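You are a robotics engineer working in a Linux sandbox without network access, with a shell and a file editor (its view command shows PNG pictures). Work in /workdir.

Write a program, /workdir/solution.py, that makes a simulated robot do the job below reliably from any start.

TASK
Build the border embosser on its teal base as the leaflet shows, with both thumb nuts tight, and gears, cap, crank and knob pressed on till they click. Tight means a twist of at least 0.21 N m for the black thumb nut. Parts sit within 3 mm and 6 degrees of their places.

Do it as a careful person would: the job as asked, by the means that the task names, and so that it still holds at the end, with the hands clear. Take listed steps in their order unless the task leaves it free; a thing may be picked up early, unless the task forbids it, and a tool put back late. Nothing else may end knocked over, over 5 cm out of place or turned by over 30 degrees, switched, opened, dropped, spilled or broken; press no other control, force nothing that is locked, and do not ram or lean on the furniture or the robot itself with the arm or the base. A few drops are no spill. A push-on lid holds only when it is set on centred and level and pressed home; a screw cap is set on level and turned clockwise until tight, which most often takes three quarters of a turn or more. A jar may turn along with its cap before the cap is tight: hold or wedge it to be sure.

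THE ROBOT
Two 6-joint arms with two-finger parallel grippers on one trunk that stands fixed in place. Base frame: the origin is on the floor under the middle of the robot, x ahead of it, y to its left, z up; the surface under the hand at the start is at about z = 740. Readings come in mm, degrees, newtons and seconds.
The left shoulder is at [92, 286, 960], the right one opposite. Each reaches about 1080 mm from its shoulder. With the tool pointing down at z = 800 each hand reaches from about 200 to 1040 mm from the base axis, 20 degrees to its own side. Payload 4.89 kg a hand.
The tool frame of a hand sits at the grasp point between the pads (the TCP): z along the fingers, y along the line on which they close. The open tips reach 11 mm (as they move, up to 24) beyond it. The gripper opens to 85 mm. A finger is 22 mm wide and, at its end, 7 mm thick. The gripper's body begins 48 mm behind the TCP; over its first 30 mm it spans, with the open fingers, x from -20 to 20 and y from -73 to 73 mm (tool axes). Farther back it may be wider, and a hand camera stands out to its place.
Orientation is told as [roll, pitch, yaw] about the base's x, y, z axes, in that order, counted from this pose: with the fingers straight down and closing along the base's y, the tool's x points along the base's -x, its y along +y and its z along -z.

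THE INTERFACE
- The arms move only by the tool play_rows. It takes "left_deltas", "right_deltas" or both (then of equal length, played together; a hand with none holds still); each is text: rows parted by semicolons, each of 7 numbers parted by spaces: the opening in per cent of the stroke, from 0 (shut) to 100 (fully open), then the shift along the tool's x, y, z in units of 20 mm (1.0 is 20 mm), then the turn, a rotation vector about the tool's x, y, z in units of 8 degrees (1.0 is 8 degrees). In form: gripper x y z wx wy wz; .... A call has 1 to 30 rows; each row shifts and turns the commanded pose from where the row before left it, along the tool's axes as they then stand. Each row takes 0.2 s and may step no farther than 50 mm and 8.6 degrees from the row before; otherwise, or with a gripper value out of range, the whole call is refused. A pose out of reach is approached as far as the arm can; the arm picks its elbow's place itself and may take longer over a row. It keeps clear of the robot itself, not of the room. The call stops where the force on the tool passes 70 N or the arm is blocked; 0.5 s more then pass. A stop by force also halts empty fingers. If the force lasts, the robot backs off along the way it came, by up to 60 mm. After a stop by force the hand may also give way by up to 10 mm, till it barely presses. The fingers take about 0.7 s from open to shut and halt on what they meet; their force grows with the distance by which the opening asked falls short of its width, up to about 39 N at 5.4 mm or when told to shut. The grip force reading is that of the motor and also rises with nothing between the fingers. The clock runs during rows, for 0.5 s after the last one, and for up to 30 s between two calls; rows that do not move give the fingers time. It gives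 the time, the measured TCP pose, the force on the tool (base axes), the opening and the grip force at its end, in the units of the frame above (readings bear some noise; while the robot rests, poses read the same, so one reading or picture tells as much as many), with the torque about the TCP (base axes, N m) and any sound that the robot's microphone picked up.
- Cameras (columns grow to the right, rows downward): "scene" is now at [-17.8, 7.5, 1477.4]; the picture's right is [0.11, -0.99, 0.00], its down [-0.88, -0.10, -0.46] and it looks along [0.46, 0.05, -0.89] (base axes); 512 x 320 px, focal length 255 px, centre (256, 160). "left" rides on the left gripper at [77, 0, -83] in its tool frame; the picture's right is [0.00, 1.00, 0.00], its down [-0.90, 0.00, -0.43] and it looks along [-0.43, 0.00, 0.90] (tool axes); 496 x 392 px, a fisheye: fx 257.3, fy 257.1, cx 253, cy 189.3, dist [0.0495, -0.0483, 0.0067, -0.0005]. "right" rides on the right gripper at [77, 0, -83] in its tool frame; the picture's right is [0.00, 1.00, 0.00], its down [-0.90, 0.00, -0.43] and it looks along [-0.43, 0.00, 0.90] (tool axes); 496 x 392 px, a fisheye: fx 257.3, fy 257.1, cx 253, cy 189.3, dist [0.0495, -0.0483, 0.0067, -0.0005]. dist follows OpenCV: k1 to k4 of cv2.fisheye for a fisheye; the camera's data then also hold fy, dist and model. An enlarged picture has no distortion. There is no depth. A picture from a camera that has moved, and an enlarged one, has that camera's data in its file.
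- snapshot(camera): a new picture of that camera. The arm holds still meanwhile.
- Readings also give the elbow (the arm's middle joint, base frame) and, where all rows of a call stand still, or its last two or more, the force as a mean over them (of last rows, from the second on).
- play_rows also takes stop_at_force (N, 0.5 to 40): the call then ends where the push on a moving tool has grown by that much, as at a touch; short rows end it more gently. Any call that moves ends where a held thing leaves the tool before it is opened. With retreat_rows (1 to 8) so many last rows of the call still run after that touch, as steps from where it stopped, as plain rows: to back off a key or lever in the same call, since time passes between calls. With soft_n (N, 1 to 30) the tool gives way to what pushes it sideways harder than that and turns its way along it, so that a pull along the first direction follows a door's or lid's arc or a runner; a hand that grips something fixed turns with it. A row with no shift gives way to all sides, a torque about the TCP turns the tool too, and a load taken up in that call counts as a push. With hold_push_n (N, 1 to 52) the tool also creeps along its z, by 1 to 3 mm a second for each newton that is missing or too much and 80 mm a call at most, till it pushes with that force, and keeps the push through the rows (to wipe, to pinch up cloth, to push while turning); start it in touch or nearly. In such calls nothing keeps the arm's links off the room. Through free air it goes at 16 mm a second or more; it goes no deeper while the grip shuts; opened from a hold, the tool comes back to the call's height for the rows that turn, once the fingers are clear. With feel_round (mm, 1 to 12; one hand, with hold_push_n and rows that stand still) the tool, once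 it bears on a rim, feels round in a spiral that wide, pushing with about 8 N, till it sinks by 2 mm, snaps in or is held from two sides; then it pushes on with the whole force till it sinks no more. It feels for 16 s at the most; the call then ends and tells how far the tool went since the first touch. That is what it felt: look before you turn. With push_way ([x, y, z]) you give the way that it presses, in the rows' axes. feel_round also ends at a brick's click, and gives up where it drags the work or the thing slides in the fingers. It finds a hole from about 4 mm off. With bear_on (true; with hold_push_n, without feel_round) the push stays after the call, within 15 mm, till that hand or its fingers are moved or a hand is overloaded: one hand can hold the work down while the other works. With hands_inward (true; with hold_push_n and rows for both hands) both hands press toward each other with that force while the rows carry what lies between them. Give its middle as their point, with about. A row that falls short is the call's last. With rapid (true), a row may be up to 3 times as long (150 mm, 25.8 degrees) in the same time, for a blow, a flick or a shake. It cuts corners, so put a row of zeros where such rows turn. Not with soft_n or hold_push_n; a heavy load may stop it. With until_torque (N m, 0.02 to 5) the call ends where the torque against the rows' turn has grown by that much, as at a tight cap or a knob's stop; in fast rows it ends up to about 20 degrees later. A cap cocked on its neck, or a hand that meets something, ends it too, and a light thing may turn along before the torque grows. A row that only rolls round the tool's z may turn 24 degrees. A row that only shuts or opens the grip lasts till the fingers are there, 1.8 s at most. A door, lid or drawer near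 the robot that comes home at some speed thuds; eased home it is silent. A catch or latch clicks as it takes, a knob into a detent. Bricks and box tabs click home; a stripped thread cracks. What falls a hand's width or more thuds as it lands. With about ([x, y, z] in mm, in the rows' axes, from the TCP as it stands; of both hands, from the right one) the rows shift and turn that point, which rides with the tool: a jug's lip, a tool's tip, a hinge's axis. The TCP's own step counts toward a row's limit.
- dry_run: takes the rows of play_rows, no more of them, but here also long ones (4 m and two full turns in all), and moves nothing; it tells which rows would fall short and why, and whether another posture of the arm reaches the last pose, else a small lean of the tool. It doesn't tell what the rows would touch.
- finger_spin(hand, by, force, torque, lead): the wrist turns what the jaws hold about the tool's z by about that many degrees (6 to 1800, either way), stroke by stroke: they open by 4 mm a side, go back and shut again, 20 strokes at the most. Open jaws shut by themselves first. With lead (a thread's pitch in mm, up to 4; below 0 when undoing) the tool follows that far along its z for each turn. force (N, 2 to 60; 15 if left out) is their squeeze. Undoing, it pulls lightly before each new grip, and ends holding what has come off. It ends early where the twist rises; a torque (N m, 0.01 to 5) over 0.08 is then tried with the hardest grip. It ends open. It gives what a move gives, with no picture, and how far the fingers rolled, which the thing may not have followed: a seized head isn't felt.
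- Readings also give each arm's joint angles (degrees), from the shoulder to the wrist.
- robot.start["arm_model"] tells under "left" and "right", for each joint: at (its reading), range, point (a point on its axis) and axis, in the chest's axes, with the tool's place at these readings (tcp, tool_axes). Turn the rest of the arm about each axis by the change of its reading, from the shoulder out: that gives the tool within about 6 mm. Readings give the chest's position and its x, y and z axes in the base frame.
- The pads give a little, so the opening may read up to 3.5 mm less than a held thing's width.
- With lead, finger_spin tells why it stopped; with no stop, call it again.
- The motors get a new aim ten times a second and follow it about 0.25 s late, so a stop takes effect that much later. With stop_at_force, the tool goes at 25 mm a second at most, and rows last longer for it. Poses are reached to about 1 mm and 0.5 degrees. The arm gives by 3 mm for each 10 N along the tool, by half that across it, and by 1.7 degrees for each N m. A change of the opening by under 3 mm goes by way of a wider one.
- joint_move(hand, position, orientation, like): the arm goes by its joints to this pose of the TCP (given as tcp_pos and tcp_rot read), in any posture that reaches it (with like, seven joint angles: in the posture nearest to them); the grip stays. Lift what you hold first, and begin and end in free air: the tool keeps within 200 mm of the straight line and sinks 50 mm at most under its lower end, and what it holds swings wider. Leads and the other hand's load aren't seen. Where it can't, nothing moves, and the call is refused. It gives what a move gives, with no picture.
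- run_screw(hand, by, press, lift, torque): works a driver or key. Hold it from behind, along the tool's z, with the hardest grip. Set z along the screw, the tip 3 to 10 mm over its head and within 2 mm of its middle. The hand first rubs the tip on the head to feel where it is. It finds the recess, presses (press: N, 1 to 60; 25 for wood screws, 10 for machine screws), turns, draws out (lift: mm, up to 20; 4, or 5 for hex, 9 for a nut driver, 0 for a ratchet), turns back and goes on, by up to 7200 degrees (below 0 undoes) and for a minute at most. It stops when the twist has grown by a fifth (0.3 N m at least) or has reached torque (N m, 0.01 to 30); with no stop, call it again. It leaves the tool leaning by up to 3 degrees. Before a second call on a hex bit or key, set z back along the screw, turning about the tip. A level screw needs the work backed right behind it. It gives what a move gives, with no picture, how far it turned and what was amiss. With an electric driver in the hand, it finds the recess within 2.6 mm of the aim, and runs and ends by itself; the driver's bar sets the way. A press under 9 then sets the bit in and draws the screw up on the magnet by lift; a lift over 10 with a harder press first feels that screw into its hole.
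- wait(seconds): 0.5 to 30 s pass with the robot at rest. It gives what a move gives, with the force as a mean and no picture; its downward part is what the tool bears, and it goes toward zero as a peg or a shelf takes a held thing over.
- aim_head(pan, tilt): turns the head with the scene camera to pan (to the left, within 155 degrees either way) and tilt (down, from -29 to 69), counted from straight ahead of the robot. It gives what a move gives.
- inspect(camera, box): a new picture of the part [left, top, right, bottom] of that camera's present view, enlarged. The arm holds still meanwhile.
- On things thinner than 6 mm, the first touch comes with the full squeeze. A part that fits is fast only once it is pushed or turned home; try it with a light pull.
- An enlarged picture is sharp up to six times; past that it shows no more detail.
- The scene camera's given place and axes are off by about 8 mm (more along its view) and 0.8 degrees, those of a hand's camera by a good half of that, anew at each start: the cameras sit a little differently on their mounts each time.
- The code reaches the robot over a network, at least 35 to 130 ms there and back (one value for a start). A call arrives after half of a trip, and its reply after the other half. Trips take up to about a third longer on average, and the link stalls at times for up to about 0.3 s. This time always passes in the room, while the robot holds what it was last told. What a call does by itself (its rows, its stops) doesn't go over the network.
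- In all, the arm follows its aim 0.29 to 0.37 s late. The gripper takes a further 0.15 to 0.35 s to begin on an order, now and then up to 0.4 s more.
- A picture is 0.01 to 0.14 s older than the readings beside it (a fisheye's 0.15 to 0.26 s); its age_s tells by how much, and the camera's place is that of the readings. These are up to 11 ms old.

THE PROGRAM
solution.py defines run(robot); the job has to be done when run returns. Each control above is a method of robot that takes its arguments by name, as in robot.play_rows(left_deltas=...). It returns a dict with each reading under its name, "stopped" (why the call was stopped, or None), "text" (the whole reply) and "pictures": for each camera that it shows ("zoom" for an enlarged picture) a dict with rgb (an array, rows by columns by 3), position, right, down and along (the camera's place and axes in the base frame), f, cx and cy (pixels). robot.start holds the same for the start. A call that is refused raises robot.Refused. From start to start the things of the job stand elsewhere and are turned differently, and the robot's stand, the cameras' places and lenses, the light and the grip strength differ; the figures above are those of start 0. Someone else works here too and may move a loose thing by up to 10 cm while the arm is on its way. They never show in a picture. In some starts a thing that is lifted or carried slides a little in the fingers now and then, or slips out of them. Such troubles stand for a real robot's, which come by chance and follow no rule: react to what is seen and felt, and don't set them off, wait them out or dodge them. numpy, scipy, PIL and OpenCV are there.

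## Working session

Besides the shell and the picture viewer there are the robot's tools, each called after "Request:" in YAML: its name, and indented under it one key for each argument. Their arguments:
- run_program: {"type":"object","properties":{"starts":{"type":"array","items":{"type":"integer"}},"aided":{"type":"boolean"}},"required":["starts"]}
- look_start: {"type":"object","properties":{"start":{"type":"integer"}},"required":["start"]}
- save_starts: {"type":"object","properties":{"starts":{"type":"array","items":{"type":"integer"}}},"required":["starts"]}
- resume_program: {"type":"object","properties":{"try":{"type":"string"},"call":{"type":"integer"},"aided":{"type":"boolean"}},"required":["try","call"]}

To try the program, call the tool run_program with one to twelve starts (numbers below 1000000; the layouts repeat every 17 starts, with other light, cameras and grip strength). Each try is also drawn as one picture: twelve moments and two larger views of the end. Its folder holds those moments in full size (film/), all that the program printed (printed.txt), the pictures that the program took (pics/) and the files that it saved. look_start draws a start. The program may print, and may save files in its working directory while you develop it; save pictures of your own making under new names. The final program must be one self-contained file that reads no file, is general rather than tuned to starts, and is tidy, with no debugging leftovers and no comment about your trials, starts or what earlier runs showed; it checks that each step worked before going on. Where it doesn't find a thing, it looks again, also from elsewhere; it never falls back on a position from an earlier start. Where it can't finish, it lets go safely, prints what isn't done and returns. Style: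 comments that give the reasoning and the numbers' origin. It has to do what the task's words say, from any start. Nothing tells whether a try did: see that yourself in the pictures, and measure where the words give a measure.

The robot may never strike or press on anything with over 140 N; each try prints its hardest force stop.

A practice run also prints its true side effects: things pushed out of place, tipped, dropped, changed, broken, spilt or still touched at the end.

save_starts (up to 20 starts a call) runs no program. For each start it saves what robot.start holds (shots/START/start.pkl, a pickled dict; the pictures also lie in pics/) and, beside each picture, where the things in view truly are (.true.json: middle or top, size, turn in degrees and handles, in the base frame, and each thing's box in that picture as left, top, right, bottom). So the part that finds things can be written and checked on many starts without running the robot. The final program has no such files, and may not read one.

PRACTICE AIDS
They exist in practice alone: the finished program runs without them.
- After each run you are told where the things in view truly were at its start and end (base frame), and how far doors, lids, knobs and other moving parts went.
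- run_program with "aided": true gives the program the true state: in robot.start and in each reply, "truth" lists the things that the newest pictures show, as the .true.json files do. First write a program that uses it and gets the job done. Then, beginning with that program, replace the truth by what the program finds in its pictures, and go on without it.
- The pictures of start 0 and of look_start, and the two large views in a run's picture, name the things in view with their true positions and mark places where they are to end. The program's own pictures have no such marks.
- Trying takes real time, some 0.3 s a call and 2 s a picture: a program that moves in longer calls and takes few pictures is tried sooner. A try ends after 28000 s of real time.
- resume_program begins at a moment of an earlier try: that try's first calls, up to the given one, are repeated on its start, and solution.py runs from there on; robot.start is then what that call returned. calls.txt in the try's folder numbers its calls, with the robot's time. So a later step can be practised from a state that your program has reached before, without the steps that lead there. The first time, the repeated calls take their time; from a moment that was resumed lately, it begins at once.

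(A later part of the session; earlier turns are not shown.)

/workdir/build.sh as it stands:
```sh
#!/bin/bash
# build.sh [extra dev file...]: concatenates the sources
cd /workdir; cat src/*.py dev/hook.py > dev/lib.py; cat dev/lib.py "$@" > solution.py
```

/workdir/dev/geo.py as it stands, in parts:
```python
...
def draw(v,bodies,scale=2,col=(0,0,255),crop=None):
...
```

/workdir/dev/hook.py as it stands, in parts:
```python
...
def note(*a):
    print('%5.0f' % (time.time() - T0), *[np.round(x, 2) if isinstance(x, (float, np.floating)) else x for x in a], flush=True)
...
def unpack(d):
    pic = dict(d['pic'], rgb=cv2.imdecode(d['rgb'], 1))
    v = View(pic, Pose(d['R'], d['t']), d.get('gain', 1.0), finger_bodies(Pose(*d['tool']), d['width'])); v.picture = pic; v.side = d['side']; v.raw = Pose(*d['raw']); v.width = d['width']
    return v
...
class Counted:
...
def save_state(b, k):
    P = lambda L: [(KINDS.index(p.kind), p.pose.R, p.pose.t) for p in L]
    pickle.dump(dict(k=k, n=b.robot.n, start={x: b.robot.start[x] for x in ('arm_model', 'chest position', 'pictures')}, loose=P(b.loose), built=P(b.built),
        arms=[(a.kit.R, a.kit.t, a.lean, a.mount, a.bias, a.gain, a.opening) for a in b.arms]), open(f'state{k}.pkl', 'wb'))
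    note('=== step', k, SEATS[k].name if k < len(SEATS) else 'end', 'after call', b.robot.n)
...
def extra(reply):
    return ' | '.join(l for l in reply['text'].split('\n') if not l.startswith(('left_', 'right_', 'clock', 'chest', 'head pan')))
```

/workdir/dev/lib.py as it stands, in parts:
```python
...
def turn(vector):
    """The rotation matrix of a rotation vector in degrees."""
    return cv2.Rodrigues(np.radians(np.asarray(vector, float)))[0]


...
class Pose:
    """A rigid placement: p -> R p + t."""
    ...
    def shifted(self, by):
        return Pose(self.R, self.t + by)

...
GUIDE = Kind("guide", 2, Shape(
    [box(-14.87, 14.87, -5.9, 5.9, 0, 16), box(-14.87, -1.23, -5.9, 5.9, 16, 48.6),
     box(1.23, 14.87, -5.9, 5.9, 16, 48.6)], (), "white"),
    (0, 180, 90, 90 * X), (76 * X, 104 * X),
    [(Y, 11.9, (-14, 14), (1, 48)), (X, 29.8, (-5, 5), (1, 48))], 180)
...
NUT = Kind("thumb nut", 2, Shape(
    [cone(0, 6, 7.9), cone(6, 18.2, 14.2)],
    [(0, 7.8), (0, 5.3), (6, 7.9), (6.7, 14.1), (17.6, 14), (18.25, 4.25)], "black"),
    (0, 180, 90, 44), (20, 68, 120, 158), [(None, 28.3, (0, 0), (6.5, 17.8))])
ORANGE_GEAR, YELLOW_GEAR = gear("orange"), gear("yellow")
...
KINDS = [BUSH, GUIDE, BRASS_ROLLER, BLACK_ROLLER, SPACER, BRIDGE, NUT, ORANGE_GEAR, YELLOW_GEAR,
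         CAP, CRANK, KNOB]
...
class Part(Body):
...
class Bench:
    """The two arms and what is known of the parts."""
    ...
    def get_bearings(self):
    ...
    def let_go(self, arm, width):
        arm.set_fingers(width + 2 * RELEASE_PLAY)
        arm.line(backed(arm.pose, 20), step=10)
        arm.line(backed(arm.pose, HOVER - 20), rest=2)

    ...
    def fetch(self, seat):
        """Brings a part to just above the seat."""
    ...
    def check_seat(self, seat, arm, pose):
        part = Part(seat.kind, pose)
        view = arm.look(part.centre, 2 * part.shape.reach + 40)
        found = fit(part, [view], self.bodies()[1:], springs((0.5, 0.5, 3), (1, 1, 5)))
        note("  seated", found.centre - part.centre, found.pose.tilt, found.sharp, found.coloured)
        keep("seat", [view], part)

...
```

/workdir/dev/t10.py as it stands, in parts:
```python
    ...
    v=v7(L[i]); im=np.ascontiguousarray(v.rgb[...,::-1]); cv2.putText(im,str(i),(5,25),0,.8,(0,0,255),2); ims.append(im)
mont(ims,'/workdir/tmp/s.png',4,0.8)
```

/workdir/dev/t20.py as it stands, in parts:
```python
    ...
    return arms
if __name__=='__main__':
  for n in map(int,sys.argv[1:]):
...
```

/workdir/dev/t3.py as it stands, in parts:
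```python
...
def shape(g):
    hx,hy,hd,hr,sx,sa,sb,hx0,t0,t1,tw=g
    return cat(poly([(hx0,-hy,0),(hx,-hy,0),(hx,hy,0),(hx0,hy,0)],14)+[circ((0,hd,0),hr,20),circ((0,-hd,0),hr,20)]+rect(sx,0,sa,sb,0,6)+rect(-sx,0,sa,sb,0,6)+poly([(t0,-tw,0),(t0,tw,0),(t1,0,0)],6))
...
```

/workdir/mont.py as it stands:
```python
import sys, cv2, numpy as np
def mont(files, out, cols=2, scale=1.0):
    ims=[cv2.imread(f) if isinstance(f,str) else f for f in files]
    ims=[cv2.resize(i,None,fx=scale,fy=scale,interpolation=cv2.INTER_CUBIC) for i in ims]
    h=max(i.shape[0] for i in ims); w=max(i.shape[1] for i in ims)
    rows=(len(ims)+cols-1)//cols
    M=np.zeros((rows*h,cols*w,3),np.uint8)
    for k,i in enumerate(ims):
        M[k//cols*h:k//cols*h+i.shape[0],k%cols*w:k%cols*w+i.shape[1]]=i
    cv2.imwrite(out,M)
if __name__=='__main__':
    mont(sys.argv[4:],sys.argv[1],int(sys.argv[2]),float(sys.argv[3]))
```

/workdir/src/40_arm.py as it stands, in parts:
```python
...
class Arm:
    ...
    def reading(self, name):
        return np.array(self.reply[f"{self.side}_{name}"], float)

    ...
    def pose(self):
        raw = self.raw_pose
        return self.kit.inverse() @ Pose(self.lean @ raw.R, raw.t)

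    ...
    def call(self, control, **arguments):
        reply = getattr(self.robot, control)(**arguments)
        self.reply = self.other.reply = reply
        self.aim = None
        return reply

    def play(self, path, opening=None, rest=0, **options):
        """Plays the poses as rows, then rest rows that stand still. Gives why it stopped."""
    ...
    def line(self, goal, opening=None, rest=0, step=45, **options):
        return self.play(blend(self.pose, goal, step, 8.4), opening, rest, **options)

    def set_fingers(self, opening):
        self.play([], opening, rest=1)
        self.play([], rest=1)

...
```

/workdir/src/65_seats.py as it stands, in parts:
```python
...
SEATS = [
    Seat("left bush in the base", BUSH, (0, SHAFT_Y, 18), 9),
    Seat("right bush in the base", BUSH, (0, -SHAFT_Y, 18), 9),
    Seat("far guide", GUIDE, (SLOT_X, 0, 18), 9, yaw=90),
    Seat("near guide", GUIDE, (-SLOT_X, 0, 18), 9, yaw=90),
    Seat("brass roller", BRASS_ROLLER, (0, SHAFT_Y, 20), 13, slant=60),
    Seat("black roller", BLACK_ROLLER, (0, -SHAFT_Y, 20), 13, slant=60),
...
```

View /workdir/runs/011_start18/film.png

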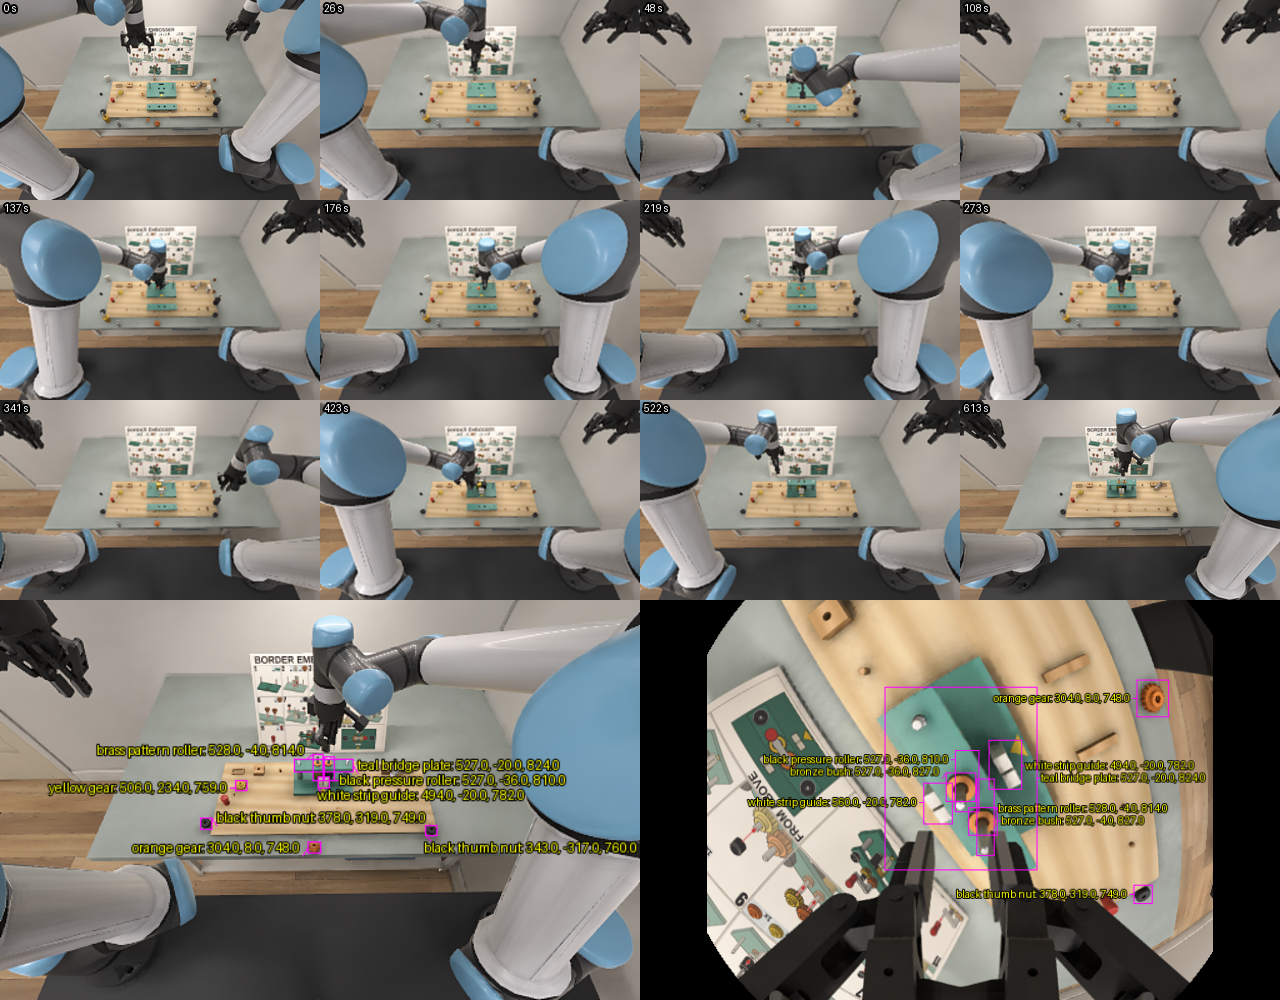

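```bash
cd /workdir && sed -i 's/SHAFT_Y, 20), 13/SHAFT_Y, 19), 13/' src/65_seats.py && cat > dev/r1.py <<'E'
def run(robot):
    import traceback
    try:
        b = Bench(Counted(robot)); b.get_bearings()
        for k, seat in enumerate(SEATS):
            save_state(b, k)
            plan, load, tool = b.fetch(seat); arm = plan.arm
            def state(what):
                note(' ', what, arm.pose.t - tool.t, round(arm.pose.yaw), arm.force, arm.reading("torque"), arm.width, float(arm.reply['clock']), extra(arm.reply).split('| ', 1)[-1] if 'joints allow' in extra(arm.reply)[:30] else extra(arm.reply))
            state('above')
            for attempt in range(3):
                stopped = arm.line(tool.shifted(max(seat.entry - 5, 0) * Z), step=1, stop_at_force=5); state('entered')
                if not stopped or arm.pose.t[2] - tool.t[2] < seat.entry - 3: break
                arm.play([], rest=3, hold_push_n=8, feel_round=3); state('felt')
                if arm.pose.t[2] - tool.t[2] < seat.entry - 3: break
            shift = (arm.pose.t - tool.t) * (1, 1, 0)
            if seat.entry > 20:
                arm.line(tool.shifted(shift + 14 * Z), step=4, stop_at_force=8); state('down')
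            arm.line(tool.shifted(shift - 2 * Z), step=1.2, stop_at_force=6); state('home')
            if seat.kind is GUIDE:
                arm.play([], rest=4, hold_push_n=15); state('push')
            if seat.kind is NUT:
                arm.play([], rest=3, hold_push_n=4); state('push')
                for i in range(6):
                    arm.call('finger_spin', hand=arm.side, by=720, lead=1.25, torque=0.26); state('spin')
                    if 'rolled: 720' not in arm.reply['text']: break
                arm.set_fingers(0); state('shut')
                p = arm.pose; arm.play([p @ Pose(turn(1.5 * j * Z)) for j in range(1, 12)], until_torque=0.25); state('tried')
            if k >= 13:
                if seat.kind is YELLOW_GEAR:
                    for i in range(3):
                        if arm.pose.t[2] - tool.t[2] < 7.5: break
                        p = arm.pose; arm.play([p @ Pose(turn(2 * j * Z)) for j in range(1, 5)], hold_push_n=4); state('mesh')
                for force in (8, 14, 20, 28, 36):
                    arm.play([], rest=4, hold_push_n=force); state(f'press {force}')
                    if 'click' in arm.reply['text']: break
            b.let_go(arm, max(plan.grasp.width, arm.width))
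            b.check_seat(seat, arm, tool @ load.pose)
            b.built.append(Part(seat.kind, seat.pose))
        save_state(b, 18)
    except Exception: print(traceback.format_exc())
    print(' ' * 2500)
E
./build.sh dev/r1.py
```

```text
(no output)
```

Request:
run_program:
  starts: [18,21,30]

```text
start 18: the program ran to its end; ended at 1263 s after 524 calls; force stops 0; side effects: none; picture: runs/014_start18/film.png
truly, at the start (base frame, mm): bronze bush middle [321.0, 59.0, 747.0], turned 120.0 degrees; bronze bush middle [605.0, -373.0, 747.0], turned -179.0 degrees; bronze bush middle [491.0, 96.0, 758.0], turned -90.0 degrees; bronze bush middle [509.0, -347.0, 748.0], turned -96.0 degrees; brass pattern roller middle [321.0, 278.0, 795.0], turned -16.0 degrees; black pressure roller middle [417.0, -333.0, 802.0], turned -12.0 degrees; white strip guide middle [613.0, 329.0, 764.0], turned -61.0 degrees; spacer tube middle [296.0, 214.0, 766.0], turned 25.0 degrees; white strip guide middle [511.0, -304.0, 775.0], turned -174.0 degrees; spacer tube middle [621.0, 24.0, 766.0], turned -80.0 degrees; teal bridge plate middle [397.0, -20.0, 764.0], turned -90.0 degrees; black thumb nut middle [378.0, 319.0, 749.0], turned -169.0 degrees; black thumb nut middle [343.0, -317.0, 760.0], turned -58.0 degrees; orange gear middle [304.0, 8.0, 748.0], turned 11.0 degrees; yellow gear middle [506.0, 234.0, 759.0], turned 174.0 degrees; black spindle cap middle [505.0, 357.0, 746.0], turned 70.0 degrees
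truly, at the end (base frame, mm): bronze bush middle [527.0, -4.0, 765.0], turned 74.0 degrees; bronze bush middle [526.0, -36.0, 765.0], turned -94.0 degrees; bronze bush middle [527.0, -4.0, 827.0], turned -56.0 degrees; bronze bush middle [631.0, 0.0, 748.0], turned -52.0 degrees; brass pattern roller middle [527.0, -3.0, 814.0], turned -38.0 degrees; black pressure roller middle [527.0, -36.0, 810.0], turned 42.0 degrees; white strip guide middle [494.0, -19.0, 782.0], turned -91.0 degrees; spacer tube middle [527.0, 50.0, 793.0], turned 9.0 degrees; white strip guide middle [560.0, -20.0, 782.0], turned -90.0 degrees; spacer tube middle [569.0, -140.0, 760.0], turned 36.0 degrees; teal bridge plate middle [527.0, -20.0, 823.0], turned -91.0 degrees; black thumb nut middle [526.0, -90.0, 837.0], turned 96.0 degrees; black thumb nut middle [527.0, 50.0, 838.0], turned -68.0 degrees; orange gear middle [527.0, -3.0, 844.0], turned 12.0 degrees; yellow gear middle [527.0, -36.0, 844.0], turned 86.0 degrees; black spindle cap middle [527.0, -36.0, 859.0], turned 40.0 degrees

start 21: the program ran to its end; ended at 794 s after 344 calls; force stops 0; side effects: none; picture: runs/014_start21/film.png
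truly, at the start (base frame, mm): bronze bush middle [643.0, 314.0, 747.0], turned 129.0 degrees; bronze bush middle [811.0, -371.0, 747.0], turned -18.0 degrees; bronze bush middle [594.0, 338.0, 747.0], turned 61.0 degrees; bronze bush middle [657.0, -243.0, 758.0], turned 38.0 degrees; brass pattern roller middle [509.0, 241.0, 795.0], turned 113.0 degrees; black pressure roller middle [592.0, -240.0, 802.0], turned -30.0 degrees; white strip guide middle [836.0, 219.0, 764.0], turned 61.0 degrees; spacer tube middle [719.0, 316.0, 766.0], turned 151.0 degrees; white strip guide middle [716.0, -242.0, 775.0], turned 88.0 degrees; spacer tube middle [529.0, -141.0, 766.0], turned 0.0 degrees; teal bridge plate middle [597.0, -20.0, 764.0], turned -90.0 degrees; black thumb nut middle [507.0, -31.0, 749.0], turned 8.0 degrees; black thumb nut middle [797.0, -194.0, 760.0], turned -88.0 degrees; orange gear middle [836.0, -286.0, 748.0], turned 28.0 degrees; yellow gear middle [515.0, 310.0, 748.0], turned -147.0 degrees; black spindle cap middle [853.0, 259.0, 746.0], turned -29.0 degrees
truly, at the end (base frame, mm): bronze bush middle [727.0, -36.0, 827.0], turned 157.0 degrees; bronze bush middle [726.0, -4.0, 827.0], turned 38.0 degrees; bronze bush middle [727.0, -36.0, 765.0], turned -17.0 degrees; bronze bush middle [727.0, -4.0, 765.0], turned 28.0 degrees; brass pattern roller middle [727.0, -4.0, 814.0], turned 99.0 degrees; black pressure roller middle [727.0, -36.0, 810.0], turned -42.0 degrees; white strip guide middle [760.0, -19.0, 782.0], turned -90.0 degrees; spacer tube middle [727.0, -90.0, 793.0], turned 118.0 degrees; white strip guide middle [694.0, -20.0, 782.0], turned 90.0 degrees; spacer tube middle [727.0, 50.0, 793.0], turned 31.0 degrees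; teal bridge plate middle [726.0, -19.0, 824.0], turned -90.0 degrees; black thumb nut middle [726.0, 50.0, 838.0], turned -35.0 degrees; black thumb nut middle [797.0, -194.0, 760.0], turned -88.0 degrees; orange gear middle [836.0, -286.0, 748.0], turned 28.0 degrees; yellow gear middle [515.0, 310.0, 748.0], turned -147.0 degrees; black spindle cap middle [853.0, 259.0, 746.0], turned -29.0 degrees

start 30: the program ran to its end; ended at 1217 s after 557 calls; force stops 0; side effects: none; picture: runs/014_start30/film.png
truly, at the start (base frame, mm): bronze bush middle [258.0, -230.0, 758.0], turned -165.0 degrees; bronze bush middle [311.0, -203.0, 758.0], turned -147.0 degrees; bronze bush middle [239.0, 321.0, 747.0], turned 119.0 degrees; bronze bush middle [489.0, -220.0, 758.0], turned -142.0 degrees; brass pattern roller middle [387.0, 331.0, 795.0], turned 118.0 degrees; black pressure roller middle [401.0, -370.0, 791.0], turned 147.0 degrees; white strip guide middle [344.0, 260.0, 775.0], turned 66.0 degrees; spacer tube middle [482.0, 310.0, 766.0], turned 20.0 degrees; white strip guide middle [449.0, -180.0, 775.0], turned -165.0 degrees; spacer tube middle [500.0, 120.0, 777.0], turned 151.0 degrees; teal bridge plate middle [297.0, -20.0, 764.0], turned -90.0 degrees; black thumb nut middle [557.0, 225.0, 749.0], turned 164.0 degrees; black thumb nut middle [231.0, 118.0, 751.0], turned -4.0 degrees; orange gear middle [211.0, -112.0, 748.0], turned -37.0 degrees; yellow gear middle [212.0, 23.0, 748.0], turned -14.0 degrees; black spindle cap middle [291.0, 158.0, 757.0], turned 73.0 degrees
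truly, at the end (base frame, mm): bronze bush middle [427.0, -36.0, 765.0], turned 133.0 degrees; bronze bush middle [427.0, -4.0, 765.0], turned -112.0 degrees; bronze bush middle [427.0, -4.0, 827.0], turned 43.0 degrees; bronze bush middle [427.0, -36.0, 827.0], turned -137.0 degrees; brass pattern roller middle [427.0, -3.0, 814.0], turned 88.0 degrees; black pressure roller middle [427.0, -36.0, 810.0], turned -140.0 degrees; white strip guide middle [460.0, -20.0, 782.0], turned 90.0 degrees; spacer tube middle [428.0, 50.0, 793.0], turned 19.0 degrees; white strip guide middle [395.0, -20.0, 782.0], turned -90.0 degrees; spacer tube middle [427.0, -90.0, 793.0], turned 137.0 degrees; teal bridge plate middle [427.0, -19.0, 824.0], turned -90.0 degrees; black thumb nut middle [427.0, 50.0, 838.0], turned 141.0 degrees; black thumb nut middle [427.0, -90.0, 838.0], turned -95.0 degrees; orange gear middle [427.0, -3.0, 844.0], turned -39.0 degrees; yellow gear middle [427.0, -36.0, 844.0], turned -85.0 degrees; black spindle cap middle [428.0, -36.0, 859.0], turned 10.0 degrees
```

```bash
cd /workdir && cat > dev/show.sh <<'E'
#!/bin/bash
# show.sh run [from-pattern]
sed -n "/${2:-.}/,\$p" /workdir/runs/$1/printed.txt | sed -E 's/  +/ /g; s/\[ /[/g; s/ \]/]/g; s/stopped in row ([0-9]+) \([a-z]+ hand\): /STOP\1 /; s/the force on the tool changed by as much as was asked/force/; s/; the commanded pose now lies on the row.s line, as far along as the tool got//; s/; the commanded pose is now the measured one/ (rebased)/; s/(left|right) joints allow a turn about the tool.s z of: \[[^]]*\]//' | cut -c1-${3:-230} | grep -v '^ *$'
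E
chmod +x dev/show.sh; dev/show.sh 014_start30 "step 11"; dev/show.sh 014_start21 "step 12" | tail -12
```

```text
 438 === step 11 left thumb nut after call 352
 444 examined thumb nut 2 [129.67 245.44 9.06] [-0.51 0.7 -0.02] 0.11 0.9 1.0
 445 plan left True 28.3 0 7.82 5 1.48
 451 gripped 28.3 27.6 27.9 [-0.05 0.85 0.3] [-0.2 1. 0.1]
 453 in hand [-0.44 0.18 0.79] [-0.07 -0.8 0.] 0.9 0.99 27.6
 457 in hand [-0.18 0.29 0.45] [0.23 3.48 -0.01] 0.86 0.99 27.6
 457 above [1.16 0.83 17.86] 150 [0.8 0.1 -0.1] [-0.01 0.02 -0.01] 27.6 583.4 
 460 entered [0.56 -0.27 12.56] 150 [-0.4 0.5 -0.1] [-0.01 0. -0.01] 27.6 585.7 STOP8 force
 470 felt [-0.24 0.23 7.26] 150 [-0.7 0.8 0.1] [0.04 -0.03 0.] 27.0 592.9 the left tool went since the first touch: [-0.2, -0.1, -0.3] | STOP3 it sank and bears again, or is held from two sides (rebased)
 472 home [-0.24 0.23 7.16] 150 [0.6 -0.4 1.2] [-0.01 0.03 -0.01] 27.0 594.3 STOP4 force
 473 push [-0.24 0.23 7.16] 150 [-0.9 1.4 4.8] [0.04 0.02 0.] 27.0 595.5 
 509 spin [0.06 0.13 5.46] 150 [-0.8 0.5 -0.4] [0.01 0.01 -0.01] 41.2 646.7 fingers rolled: 720.0 | strokes: 6
 553 spin [-0.24 0.43 3.86] 150 [1.2 0.8 -0.1] [0.02 0.01 0.01] 41.2 699.2 fingers rolled: 720.0 | strokes: 6
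 614 spin [0.16 -0.17 2.46] 149 [0.3 -0.4 0.1] [0.02 -0.01 0.03] 41.2 752.7 fingers rolled: 720.0 | strokes: 6
 636 spin [-0.24 0.23 2.26] 156 [1.3 -0.2 -0.4] [-0.02 0.03 0.] 41.2 767.5 fingers rolled: 39.0 | strokes: 2 | stopped: the twist at the wrist rose to the torque asked for
 640 shut [-0.24 0.13 2.36] 156 [0.3 -0.5 -0.1] [-0.25 0.12 0.07] 26.9 769.7 
 642 tried [-0.24 0.23 2.36] 155 [-0.3 -0. 0.8] [-0.01 0.02 -0.27] 27.1 770.7 STOP3 the torque grew by the amount asked (rebased)
 647 seated [-0.03 0.5 -0.45] 0.56 0.93 0.45
 647 === step 12 right thumb nut after call 383
 653 examined thumb nut 2 [-196.2 137.67 10.5] [-0.99 0.05 -1.06] 12.29 0.88 1.0
 654 plan left True 28.3 0 9.65 5 1.91
 662 gripped 28.3 28.0 27.8 [-0.37 0.84 0.83] [-0.5 -0.1 0.4]
 665 in hand [-0.57 0.27 -0.09] [0.01 -1.29 0.] 0.86 0.99 28.0
 670 in hand [-0.48 0.49 0.18] [0.12 -2.13 0.01] 0.86 0.98 28.0
 670 above [0.8 -0.13 16.16] 135 [0.1 -1.7 0.3] [0.03 -0.01 -0.02] 28.0 797.1 
 673 entered [0.2 0.27 12.96] 135 [-1.7 0.1 1.7] [0.01 0.04 0.03] 28.0 799.3 STOP8 force
 677 felt [-0.3 0.27 6.86] 135 [-0.5 -0. 1.1] [0.02 -0.04 0.02] 28.0 802.5 the left tool went since the first touch: [-0.9, 0.4, -5.5] | STOP3 it sank and bears again, or is held from two sides (rebased)
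 680 home [-0.3 0.27 6.86] 135 [0.9 0. 0.4] [0.03 -0.06 0.01] 28.0 803.9 STOP4 force
 682 push [-0.3 0.27 6.86] 135 [-1.6 0.3 5.3] [0.04 0.02 0.01] 28.0 805.2 
 732 spin [-0.4 0.17 5.66] 135 [0.4 0.4 0.2] [-0.05 -0.04 -0.02] 42.1 857.7 fingers rolled: 720.0 | strokes: 6
 784 spin [-0.2 -0.43 3.36] 135 [0.5 -0.6 -0.5] [0.01 -0.01 -0.05] 42.1 909.4 fingers rolled: 720.0 | strokes: 6
 832 spin [-0.3 -0.53 0.96] 135 [0.2 0.1 -0.4] [0.01 0.03 0.03] 42.4 963.7 fingers rolled: 720.0 | strokes: 6
 846 spin [-0.4 -0.63 1.06] 100 [-0.2 -0.7 0.] [0.01 -0.01 0.] 41.4 977.0 fingers rolled: 19.0 | strokes: 2 | stopped: the twist at the wrist rose to the torque asked for
 849 shut [-0.4 -0.63 1.16] 100 [-0.6 0.5 0.6] [-0.03 0.09 -0.04] 27.2 979.3 
 850 tried [-0.4 -0.63 1.16] 99 [-0.6 -0.3 -0.7] [0.04 -0.02 -0.22] 27.2 980.3 STOP3 the torque grew by the amount asked (rebased)
 853 seated [0.52 0.29 -0.65] 0.68 0.92 0.88
 853 === step 13 orange gear after call 414
 858 examined orange gear 2 [-216.14 -92.26 7.91] [-0.32 0.06 -0.09] 0.21 0.93 0.75
 859 plan right True 17.6 0 10.5 5 2.29
 862 gripped 17.6 18.0 28.2 [0.08 0.29 -0.78] [0.1 -0.2 -0.5]
 864 in hand [-0.54 0.14 -0.01] [0.02 0.22 0.] 0.92 0.44 18.0
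 867 in hand [-0.29 -0.12 -0.04] [-0.13 0.56 0.] 0.92 0.58 18.0
 867 above [1.14 0.25 40.41] -135 [-0.8 0.2 -0.6] [-0.01 -0.01 -0.03] 18.0 1010.1 
 869 entered [0.24 0.46 30.21] -135 [0.6 0.2 0.] [-0.03 0.01 -0.01] 18.0 1012.9 
 870 down [-0.36 0.46 13.81] -135 [0.6 -0.4 0.] [0. 0.02 -0.02] 18.0 1014.5 
 875 home [-0.06 0.46 0.21] -135 [-0.9 0.9 3.8] [-0.09 -0.02 -0.02] 18.0 1018.0 heard: snap
 877 press 8 [0.34 0.86 0.21] -135 [-1.2 -1.5 9.1] [-0.05 0.05 0.] 18.0 1019.5 
 879 press 14 [0.44 0.56 0.31] -135 [-0.9 -0.4 13.] [0. 0.06 0.01] 18.0 1020.9 
 881 press 20 [0.54 0.76 0.31] -135 [-2.8 -1.6 19.5] [-0.02 0.06 -0.01] 18.0 1022.4 
 883 press 28 [0.44 1.16 -0.79] -135 [-3.1 -2.1 28.3] [-0.04 0.11 0.] 18.0 1023.8 
 886 press 36 [0.44 1.26 -0.89] -135 [-4.5 -4.1 34.7] [-0.13 0.21 0.] 18.0 1025.3 
 890 seated [0.5 0.31 0.9] 0.03 0.91 0.8
 890 === step 14 yellow gear after call 443
 895 examined yellow gear 2 [-215.11 43.3 8.01] [-0.57 0.46 0.06] 0.07 0.89 0.86
 895 plan left True 17.6 0 10.5 5 2.37
 899 gripped 17.6 18.1 28.3 [0.78 -0.11 -1.16] [-0.5 -0.5 -0.1]
 901 in hand [0.06 0.54 0.28] [0.1 0.07 0.] 0.88 0.78 18.1
 904 in hand [-0.18 0.18 0.25] [-0.03 -0.82 0.] 0.92 0.87 18.1
 904 above [0.24 -0.07 31.71] 90 [-0.1 -0.5 0.9] [-0.01 0.02 -0.05] 18.1 1056.5 
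 905 entered [0.24 0.03 23.31] 90 [0.2 0.1 1.] [-0.04 -0.02 -0.01] 18.1 1059.2 
 907 down [0.94 0.53 14.61] 90 [0.3 0.1 -0.2] [0.02 0. 0.02] 18.1 1060.5 
 910 home [0.94 -0.07 8.91] 90 [-0.7 0.2 0.6] [-0.02 -0.01 -0.03] 18.1 1062.8 STOP9 force
 912 mesh [-0.16 -0.17 6.41] 82 [-0.5 -0.7 -0.6] [0.04 -0.01 0.] 18.1 1064.3 
 915 press 8 [-0.16 -0.07 0.21] 82 [-0. 0.8 7.] [0.03 0.12 -0.02] 18.1 1065.7 heard: snap
 917 press 14 [0.24 -0.07 0.11] 82 [-2.1 1.7 14.1] [0.04 0.09 -0.01] 18.1 1067.2 
 918 press 20 [0.34 -0.07 0.31] 82 [-3.5 3. 18.5] [0.05 0.14 -0.02] 18.1 1068.7 
 921 press 28 [0.64 -0.37 -0.89] 82 [-4.8 6.1 28.7] [0.13 0.27 0.01] 18.1 1070.1 
 924 press 36 [0.54 -0.47 -0.99] 82 [-6.4 6.6 38.2] [0.19 0.38 -0.04] 18.1 1071.6 
 929 seated [0.77 0.32 0.13] 0.64 0.9 0.89
 929 === step 15 cap after call 473
 935 examined cap 2 [-136.04 177.86 17.04] [-0.32 0.11 0.02] 0.05 0.94 0.86
 936 plan right True 15.8 0 3.25 5 2.35
 941 gripped 15.8 16.0 27.7 [-0.15 0.62 -0.67] [-0.2 0.7 0.1]
 943 in hand [-0.24 0.19 0.11] [-0.07 -0.38 0.] 0.95 0.64 16.0
 947 in hand [-0.24 0.19 -0.12] [-0.05 -0.48 -0.] 0.95 0.78 16.0
 947 above [-0.06 -0.18 15.84] -150 [-0.2 -0.1 1.] [0.03 -0.04 0.01] 16.0 1105.1 
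 949 entered [-0.66 -0.68 5.44] -150 [0.2 0.6 0.5] [0.01 -0.01 0.04] 16.0 1108.0 
 952 home [-0.96 -0.98 1.94] -150 [-0.2 -0.2 1.2] [-0.01 -0.03 0.] 16.0 1110.0 STOP7 force
 955 press 8 [-0.96 -1.08 1.54] -150 [2.2 2. 7.8] [0.04 -0.07 -0.01] 16.0 1111.4 
 957 press 14 [-0.46 -0.88 0.54] -150 [0.1 1.2 13.] [-0.02 -0.06 -0.02] 16.0 1112.9 heard: snap
 959 press 20 [0.04 -0.68 0.44] -150 [-0.5 -0.3 21.] [-0.01 0. -0.03] 16.0 1114.3 
 961 press 28 [0.44 0.12 -3.66] -150 [-0.4 -0.8 23.2] [-0.01 -0.02 -0.06] 16.0 1115.8 
 963 press 36 [0.54 -0.08 -4.26] -150 [-0.3 -1.6 35.2] [-0.05 0.02 0.] 16.0 1117.3 
 968 seated [-0.06 -0.1 1.94] 0.38 0.96 0.78
 968 === step 16 crank after call 501
 976 examined crank 2 [-89.56 -332.42 17.57] [0.09 -0.06 -0.15] 4.95 0.74 1.0
 976 plan left True 17.7 0 9.0 5 2.55
 980 gripped 17.7 17.7 27.3 [-0.04 -0.68 -0.4] [-0.1 -0.8 0.]
 981 in hand [0.08 0.04 0.58] [0.24 -1.08 -0.33] 0.68 0.98 17.7
 987 in hand [0.48 0.91 -1.09] [-0. 0.84 0.77] 0.86 0.98 17.7
 987 above [0.73 0.16 23.97] -90 [0.6 0.3 -0.3] [0. -0.01 0.01] 17.7 1153.5 
 989 entered [0.73 0.06 14.77] -90 [-1.6 -0.1 0.3] [0.02 -0.05 0.02] 17.7 1156.1 
 996 home [-0.27 -0.74 -1.03] -90 [-0.3 1.5 4.] [-0.07 0.01 -0.02] 17.7 1159.5 heard: snap
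 999 press 8 [-0.07 -0.84 -1.03] -90 [-0.2 1.1 6.6] [-0.04 0.09 -0.02] 17.7 1161.0 
 1002 press 14 [0.43 -0.74 -0.83] -90 [-1. 2.1 14.7] [0.01 0.1 0.02] 17.7 1162.5 
 1005 press 20 [0.33 -0.74 -0.93] -90 [-0.9 1.9 19.4] [0.03 0.06 0.] 17.7 1163.9 
 1008 press 28 [0.63 -0.54 -4.63] -90 [-0.8 1.7 23.3] [0.04 -0.01 -0.03] 17.7 1165.4 
 1010 press 36 [0.83 -1.04 -9.43] -90 [-3.4 3.1 32.6] [0.02 0.16 -0.01] 17.7 1166.8 
 1015 seated [0.1 0.74 -1.24] 0.82 0.77 0.98
 1015 === step 17 knob after call 529
 1020 examined knob 2 [-204.73 215.57 17.04] [0.24 0.71 -0.07] 2.92 0.66 0.94
 1021 plan right True 21.1 0 22.5 5 1.59
 1024 gripped 21.1 22.0 27.7 [-0.12 0.42 -0.08] [-0.4 0.5 -0.3]
 1026 in hand [0.23 0.42 -1.24] [-0.11 -1.28 -0.] 0.69 0.72 22.0
 1030 in hand [0.51 0.42 -1.54] [-0.27 -1.71 -0.01] 0.73 0.57 22.0
 1030 above [-1.13 -0.46 21.63] -150 [0. 0.2 -0.3] [-0.02 0.03 0.] 22.0 1198.3 
 1033 entered [-0.83 -0.46 10.63] -150 [0.8 0.1 0.] [0.03 -0.03 0.02] 22.0 1201.3 
 1042 home [-1.43 -1.16 -0.67] -150 [0.5 -1.3 5.2] [-0.16 -0.06 -0.04] 22.0 1204.2 heard: snap
 1046 press 8 [-0.93 -1.36 -0.87] -150 [0.5 -1.7 7.3] [-0.22 -0.14 -0.02] 22.0 1205.6 
 1051 press 14 [-0.83 -1.26 -0.97] -150 [0.2 -4.4 14.7] [-0.22 -0.04 -0.02] 22.0 1207.1 
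 1055 press 20 [-0.43 -1.56 -1.27] -150 [-0.5 -4.1 21.] [-0.14 -0.01 0.04] 22.0 1208.5 
 1060 press 28 [-0.03 -1.56 -3.27] -150 [0.9 -4.6 25.5] [-0.13 -0.02 -0.02] 22.0 1210.0 
 1064 press 36 [-0.03 -1.56 -10.57] -150 [-0.4 -4.1 26.7] [-0.06 -0.03 -0.07] 21.5 1211.4 
 1072 seated [-0.16 0.53 0.98] 0.83 0.7 0.93
 1072 === step 18 end after call 557
 681 === step 12 right thumb nut after call 344
Traceback (most recent call last):
 File "solution.py", line 1748, in run
 plan, load, tool = b.fetch(seat); arm = plan.arm
 ~~~~~~~^^^^^^
 File "solution.py", line 1657, in fetch
 plan, _ = self.best_plan(seat, [p for p in self.loose if p.kind is seat.kind])
 ~~~~~~~~~~~~~~^^^^^^^^^^^^^^^^^^^^^^^^^^^^^^^^^^^^^^^^^^^^^^^^^^^^^^
 File "solution.py", line 1652, in best_plan
 raise Trouble("no grasp")
<run_path>.Trouble: no grasp
```

```bash
cd /workdir && dev/show.sh 014_start18 "step 7" 170 | sed -n '1,14p;/step 10/,/step 11/p' ; dev/show.sh 014_start18 "step 11" 200 | grep -E "step|spin|tried|heard|mesh|felt"; for r in 18 21 30; do dev/show.sh 014_start$r . 150 | grep -E "felt|calibrated|heard: [^s]"; done
```

```text
 365 === step 7 right spacer after call 225
 371 examined spacer 2 [93.44 44.39 25.96] [-0.67 0.47 -0.02] 0.09 0.88 1.0
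 373 plan left True 17.7 0 24.5 5 1.32
 376 gripped 17.7 17.7 22.2 [-0.7 0.77 -0.07] [0.2 0. 0.]
 378 in hand [0.14 0.26 0.32] [0.02 0.82 0.] 0.45 0.71 16.9
 382 in hand [-0.65 0.17 -0.07] [-0.15 0.07 0.] 0.36 0.76 16.9
 382 above [1.44 -0.71 79.46] 150 [1.3 -0.3 0.6] [-0.06 -0.07 -0.02] 16.9 443.6 
 385 entered [1.64 0.29 69.36] 150 [3.4 1.5 2.8] [-0.01 -0.15 0.01] 16.9 446.6 
 386 down [4.14 0.89 56.56] 150 [4.8 -1.4 0.1] [-0.02 -0.13 0.] 16.9 448.4 STOP6 force
 388 home [3.94 0.89 57.26] 150 [3.5 -1.7 1.3] [-0.01 -0.1 -0.02] 16.9 449.8 STOP4 force
 392 seated [-0.12 -0.22 0.51] 0.39 0.08 0.0
 392 === step 8 bridge after call 249
 396 examined bridge 2 [-130.14 0.2 23.93] [-0.14 0.2 -0.07] 0.05 0.97 0.96
 396 plan left True 38 0 5.0 5 1.2
 441 === step 10 right bush in the bridge after call 295
 446 examined bush 2 [-18.19 -327.57 8.69] [-0.43 0.2 0.71] 7.83 0.92 0.92
 446 plan right True 20.8 0 11.5 5 3.79
 452 gripped 20.8 20.1 21.6 [-0.46 -0.37 -0.15] [-0.3 0.2 -0.5]
 454 in hand [-0.15 0.17 0.11] [0.22 1.54 -0.] 0.95 0.95 20.1
 459 in hand [-0.43 0.47 -0.12] [0.42 1.83 -0.01] 0.94 0.99 20.1
 459 above [0.71 -0.05 48.47] -120 [1.1 -0.3 -0.2] [0.02 -0.01 0.01] 20.1 554.3 
 462 entered [0.51 0.55 40.47] -120 [-0.2 0.2 1.3] [0.02 0.02 0.02] 20.1 557.4 STOP12 force
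 469 felt [0.91 2.15 32.27] -120 [0.6 0.6 0.6] [0.01 -0.04 -0.02] 20.1 561.1 the right tool went since the first touch: [0.4, 1.8, -7.8] | STOP3 it sank and bears again, 
 471 down [2.41 2.65 31.07] -120 [0.2 1.2 -1.4] [0.05 -0.05 0.03] 20.1 562.3 STOP3 force
 473 home [1.61 2.45 30.87] -120 [1.8 1.3 0.1] [0.04 -0.02 -0.03] 20.1 563.8 STOP5 force
 477 seated [0.04 0.24 2.44] 0.18 0.16 0.0
 477 === step 11 left thumb nut after call 320
 477 === step 11 left thumb nut after call 320
 539 spin [0.67 -0.26 5.83] -150 [0.5 -0.2 0.1] [-0.02 0.01 -0.01] 41.7 650.6 fingers rolled: 720.0 | strokes: 6
 590 spin [1.37 0.24 4.13] -150 [-0.3 -0.3 1.3] [0. -0.03 -0.02] 41.7 702.9 fingers rolled: 720.0 | strokes: 6
 664 spin [1.57 0.04 2.43] -150 [-0.7 -0. -0.6] [0.03 -0.01 0.03] 41.7 756.5 fingers rolled: 720.0 | strokes: 6
 683 spin [0.67 -0.46 2.33] -145 [0.9 0.3 0.6] [-0.01 -0.01 0.02] 41.7 771.6 fingers rolled: 39.0 | strokes: 2 | stopped: the twist at the wrist rose to the torque asked for
 689 tried [0.67 -0.46 2.43] -146 [-0.7 -0.6 0.] [-0.03 0.01 -0.05] 27.3 775.1 STOP3 the torque grew by the amount asked (rebased)
 693 === step 12 right thumb nut after call 350
 725 felt [0.45 -0.48 6.97] -165 [0.9 1.5 0.2] [0.04 -0.07 -0.03] 27.3 812.1 the right tool went since the first touch: [0.3, -1.0, -5.2] | STOP3 it sank and bears again, or is held from two sides (re
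 789 spin [0.15 -0.68 3.77] -165 [0.6 -0.1 0.3] [0. -0.02 0.01] 41.4 867.3 fingers rolled: 720.0 | strokes: 6
 832 spin [0.05 -0.68 0.87] -165 [0. -0.1 0.] [0.01 0.01 -0.02] 41.4 920.2 fingers rolled: 720.0 | strokes: 6
 875 spin [0.75 -0.68 -1.73] -164 [-0.4 -0.4 -0.3] [-0.02 0.01 -0.04] 41.4 973.3 fingers rolled: 720.0 | strokes: 6
 907 spin [0.25 -0.58 -3.03] 167 [-0.1 0.6 0.1] [-0.01 0.02 0.01] 42.0 1012.4 fingers rolled: 404.0 | strokes: 5 | stopped: the twist at the wrist rose to the torque asked for
 913 tried [0.25 -0.68 -3.03] 150 [0.7 1.1 0.3] [-0.03 0. 0.1] 27.7 1018.5 
 917 === step 13 orange gear after call 381
 942 home [-0.33 0.29 0.52] -135 [0.8 -0.3 0.1] [-0.02 -0.04 -0.02] 17.0 1062.5 heard: snap | STOP15 force
 960 === step 14 yellow gear after call 411
 981 home [-0.8 -1.33 0.96] 90 [1.4 0.3 -0.3] [-0.02 -0.01 0.02] 17.3 1108.6 heard: snap | STOP13 force
 997 === step 15 cap after call 440
 1020 press 8 [-1.23 1.09 0.46] -150 [0.8 -1.2 6.5] [-0.11 0. 0.07] 15.9 1157.9 heard: snap
 1041 === step 16 crank after call 468
 1089 press 8 [0.98 -1.67 -1.05] 90 [-2.2 4.8 6.] [0.16 0.07 -0.02] 17.7 1205.8 heard: snap
 1113 === step 17 knob after call 496
 1144 home [0.39 1.14 0.75] -150 [-0.2 -0.5 0.9] [-0.09 -0.01 -0.04] 21.8 1250.0 heard: snap | STOP10 force
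 1171 === step 18 end after call 524
 28 calibrated left 7 0.22 [527.51 -19.84 739.85] [-0.11 -0.3 0.09] [-0.07 -3.73 2.2 -0.02 -0.06 0.03]
 70 calibrated right 7 0.18 [527.07 -19.54 739.75] [-0.01 -0.18 0.19] [0.54 1.41 4.43 -0.38 0.12 -0.13]
 186 felt [0.44 -0.57 -0.57] -90 [0.5 0.2 0.2] [0. -0.01 -0.02] 20.3 162.7 the right tool went since the first touch: [-0.8, -1.1, -9.3] | STOP3 it sa
 273 felt [0.71 -0.74 16.78] 149 [1.5 1.4 4.9] [0.03 -0.09 0.04] 7.9 286.0 the left tool went since the first touch: [0.1, -1.6, -1.8]
 291 felt [1.62 -3.84 15.38] 149 [1.6 3. 4.4] [0.21 -0.14 0.02] 7.9 304.8 the left tool went since the first touch: [0.6, -2.0, -1.5]
 309 felt [3.92 -5.94 14.08] 149 [1.5 3. 4.4] [0.24 -0.16 0.01] 7.9 323.1 the left tool went since the first touch: [2.1, -0.9, -1.3]
 469 felt [0.91 2.15 32.27] -120 [0.6 0.6 0.6] [0.01 -0.04 -0.02] 20.1 561.1 the right tool went since the first touch: [0.4, 1.8, -7.8] | STOP3 it sa
 725 felt [0.45 -0.48 6.97] -165 [0.9 1.5 0.2] [0.04 -0.07 -0.03] 27.3 812.1 the right tool went since the first touch: [0.3, -1.0, -5.2] | STOP3 it s
 28 calibrated left 7 0.18 [727.05 -19.8 739.72] [-0.01 -0.03 -0.04] [-0.03 -5.88 -2.82 0.04 -0.09 -0.29]
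 68 calibrated right 7 0.17 [726.86 -20.43 740.05] [-0.14 0. -0.25] [0.49 1.28 0.31 0.02 -0.18 -0.02]
 183 felt [0.53 -0.26 0.28] 90 [0.7 -0.3 1.5] [0.01 0. 0.02] 20.3 164.6 the left tool went since the first touch: [1.4, 2.3, -8.8] | STOP3 it sank and
 233 felt [1.54 0.9 0.2] -90 [0.4 0. 0.3] [-0.01 0.03 -0.01] 12.2 244.3 the right tool went since the first touch: [0.0, -0.2, -8.0] | STOP3 it sank a
 303 felt [0.05 0.76 0.01] -135 [-0.3 0.8 1.2] [-0.01 0. -0.03] 17.9 362.0 the right tool went since the first touch: [-0.5, 1.9, -74.4] | STOP3 it sa
 372 felt [0.45 3.69 50.05] 89 [-0.6 -0.5 5.] [0.07 0.05 0.02] 38.1 460.5 the left tool went since the first touch: [2.0, 0.1, 0.1]
 395 felt [2.95 1.98 49.85] 90 [-0.5 -0.1 6.8] [0.04 0.01 0.02] 38.1 479.5 the left tool went since the first touch: [2.4, 0.1, 0.0]
 29 calibrated left 7 0.19 [426.96 -19.91 739.7] [-0.03 -0.05 0.02] [3.25 2.28 -4.04 -0.27 -0.41 0.33]
 73 calibrated right 7 0.19 [426.92 -20. 740.28] [-0.02 -0.03 0.02] [2.62 -6.14 -0.91 -0.2 0.22 0.03]
 470 felt [-0.24 0.23 7.26] 150 [-0.7 0.8 0.1] [0.04 -0.03 0.] 27.0 592.9 the left tool went since the first touch: [-0.2, -0.1, -0.3] | STOP3 it sank
 677 felt [-0.3 0.27 6.86] 135 [-0.5 -0. 1.1] [0.02 -0.04 0.02] 28.0 802.5 the left tool went since the first touch: [-0.9, 0.4, -5.5] | STOP3 it sank
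```

```bash
cd /workdir && dev/show.sh 014_start18 "step 4" 150 | sed -n '1,17p'; dev/show.sh 014_start21 "step 8" 150 | sed -n '1,18p'; cat > dev/k.py <<'E'
"""k.py run idx... : kept views with overlay"""
from geo import *
def kept(run,i):
    f=glob.glob(f'/workdir/runs/{run}/k{int(i):03d}_*.pkl')[0]; tag,vs,p=pickle.load(open(f,'rb'))
    return tag,[unpack(v) for v in vs],p and Part(KINDS[p[0]],Pose(p[1],p[2]))
if __name__=='__main__':
    ims=[]
    for a in sys.argv[1:]:
        if '_' in a: run=a; continue
        tag,vs,p=kept(run,a)
        for v in vs:
            im=draw(v,[p] if p else [],1); im=cv2.resize(im,(400,400),interpolation=cv2.INTER_AREA) if im.shape[0]==im.shape[1] else cv2.resize(cv2.copyMakeBorder(im,0,max(im.shape)-im.shape[0],0,max(im.shape)-im.shape[1],0),(400,400)); cv2.putText(im,f'{a} {tag}',(3,12),0,.45,(255,0,0)); ims.append(im)
    mont(ims,'/workdir/tmp/s.png',4,1)
E
ls runs/014_start18/ | grep ^k | sed -n '17,36p' | tr '\n' ' '; python dev/k.py 014_start18 18 19 26 27 29 30 31 014_start21 35
```

```text
 239 === step 4 brass roller after call 150
 244 examined brass roller 2 [-206.47 297.92 55.59] [-0.38 0.08 0.08] 0.37 0.85 0.9
 246 plan left True 7.7 0 64.0 5 0.87
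 249 gripped 7.7 7.9 21.8 [0.96 -0.41 -0.51] [-0.1 -0.4 -0.2]
 251 in hand [-0.76 0.05 -0.38] [-0.32 0.59 0.] 0.49 0.85 7.9
 256 in hand [-0.47 0.08 0.86] [0.34 2.98 -0.02] 0.57 0.62 7.9
 256 above [0.31 0.76 18.88] 150 [-1.1 -0.8 -3.3] [-0.05 0.03 -0.02] 7.9 267.1 
 257 entered [0.31 1.06 18.88] 150 [0. -0.2 -2.9] [-0.04 0.01 -0.01] 7.9 268.7 STOP4 force
 273 felt [0.71 -0.74 16.78] 149 [1.5 1.4 4.9] [0.03 -0.09 0.04] 7.9 286.0 the left tool went since the first touch: [0.1, -1.6, -1.8]
 275 entered [0.91 -0.94 16.78] 150 [-0.3 -0.2 -2.2] [-0.02 0.06 -0.01] 7.9 287.4 STOP5 force
 291 felt [1.62 -3.84 15.38] 149 [1.6 3. 4.4] [0.21 -0.14 0.02] 7.9 304.8 the left tool went since the first touch: [0.6, -2.0, -1.5]
 293 entered [1.52 -4.64 15.28] 150 [0.4 2.8 -0.5] [0.2 -0.06 0.02] 7.9 306.0 STOP3 force
 309 felt [3.92 -5.94 14.08] 149 [1.5 3. 4.4] [0.24 -0.16 0.01] 7.9 323.1 the left tool went since the first touch: [2.1, -0.9, -1.3]
 310 home [4.12 -5.74 14.18] 151 [0.7 1.4 -1.5] [0.02 -0.07 -0.02] 7.9 324.4 STOP4 force
 313 seated [-0.68 -0.48 0.6] 0.44 0.86 0.71
 313 === step 5 black roller after call 177
 319 examined black roller 2 [-110.13 -313.09 61.94] [-0.23 0.05 -0.08] 0.15 0.91 0.98
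 335 === step 8 bridge after call 238
 339 examined bridge 2 [-130.15 -0.16 23.56] [-0.15 -0.16 -0.44] 0.55 0.94 0.97
 339 plan left True 38 0 5.0 5 1.29
 344 gripped 38 38.1 21.7 [0.02 0.08 -0.72] [-0.5 -0.3 0.2]
 346 in hand [0.31 0.06 -0.28] [-0.11 0.08 0.01] 0.98 0.97 38.1
 349 in hand [0.22 -0.04 -0.38] [-0.14 0.02 -0.01] 0.95 0.97 38.1
 349 above [-0.15 1.39 56.95] 90 [0.3 -1. -1.8] [0.04 0.02 -0.03] 38.1 439.7 
 351 entered [-1.65 3.19 50.05] 90 [0.8 0.8 0.2] [0.05 -0.04 -0.03] 38.1 443.1 STOP11 force
 372 felt [0.45 3.69 50.05] 89 [-0.6 -0.5 5.] [0.07 0.05 0.02] 38.1 460.5 the left tool went since the first touch: [2.0, 0.1, 0.1]
 374 entered [0.45 1.99 50.05] 90 [-0. -0.7 0.2] [0.04 -0.01 0.01] 38.1 462.2 STOP5 force
 395 felt [2.95 1.98 49.85] 90 [-0.5 -0.1 6.8] [0.04 0.01 0.02] 38.1 479.5 the left tool went since the first touch: [2.4, 0.1, 0.0]
 397 entered [0.25 0.69 49.65] 91 [0. 0.3 10.3] [0.14 0.02 0.03] 38.1 481.3 
 399 down [-0.35 0.59 9.85] 90 [0.7 -3.2 0.5] [-0.2 0. -0.01] 38.1 483.8 
 402 home [-0.05 0.09 -1.25] 90 [0.8 -3.4 1.4] [-0.26 0. -0.03] 38.1 486.6 
 406 seated [-0.18 0.67 0.01] 0.31 0.87 0.96
 406 === step 9 left bush in the bridge after call 265
 411 examined bush 2 [83.94 -351.01 7.42] [-1.35 0.38 2.67] 0.06 0.93 0.87
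 412 plan right True 20.8 0 10.5 5 3.03
k017_examine.pkl k018_hand.pkl k019_hand.pkl k020_seat.pkl k021_examine.pkl k022_hand.pkl k023_hand.pkl k024_seat.pkl k025_examine.pkl k026_hand.pkl k027_hand.pkl k028_seat.pkl k029_examine.pkl k030_hand.pkl k031_hand.pkl k032_seat.pkl k033_examine.pkl k034_hand.pkl k035_hand.pkl k036_seat.pkl 
```

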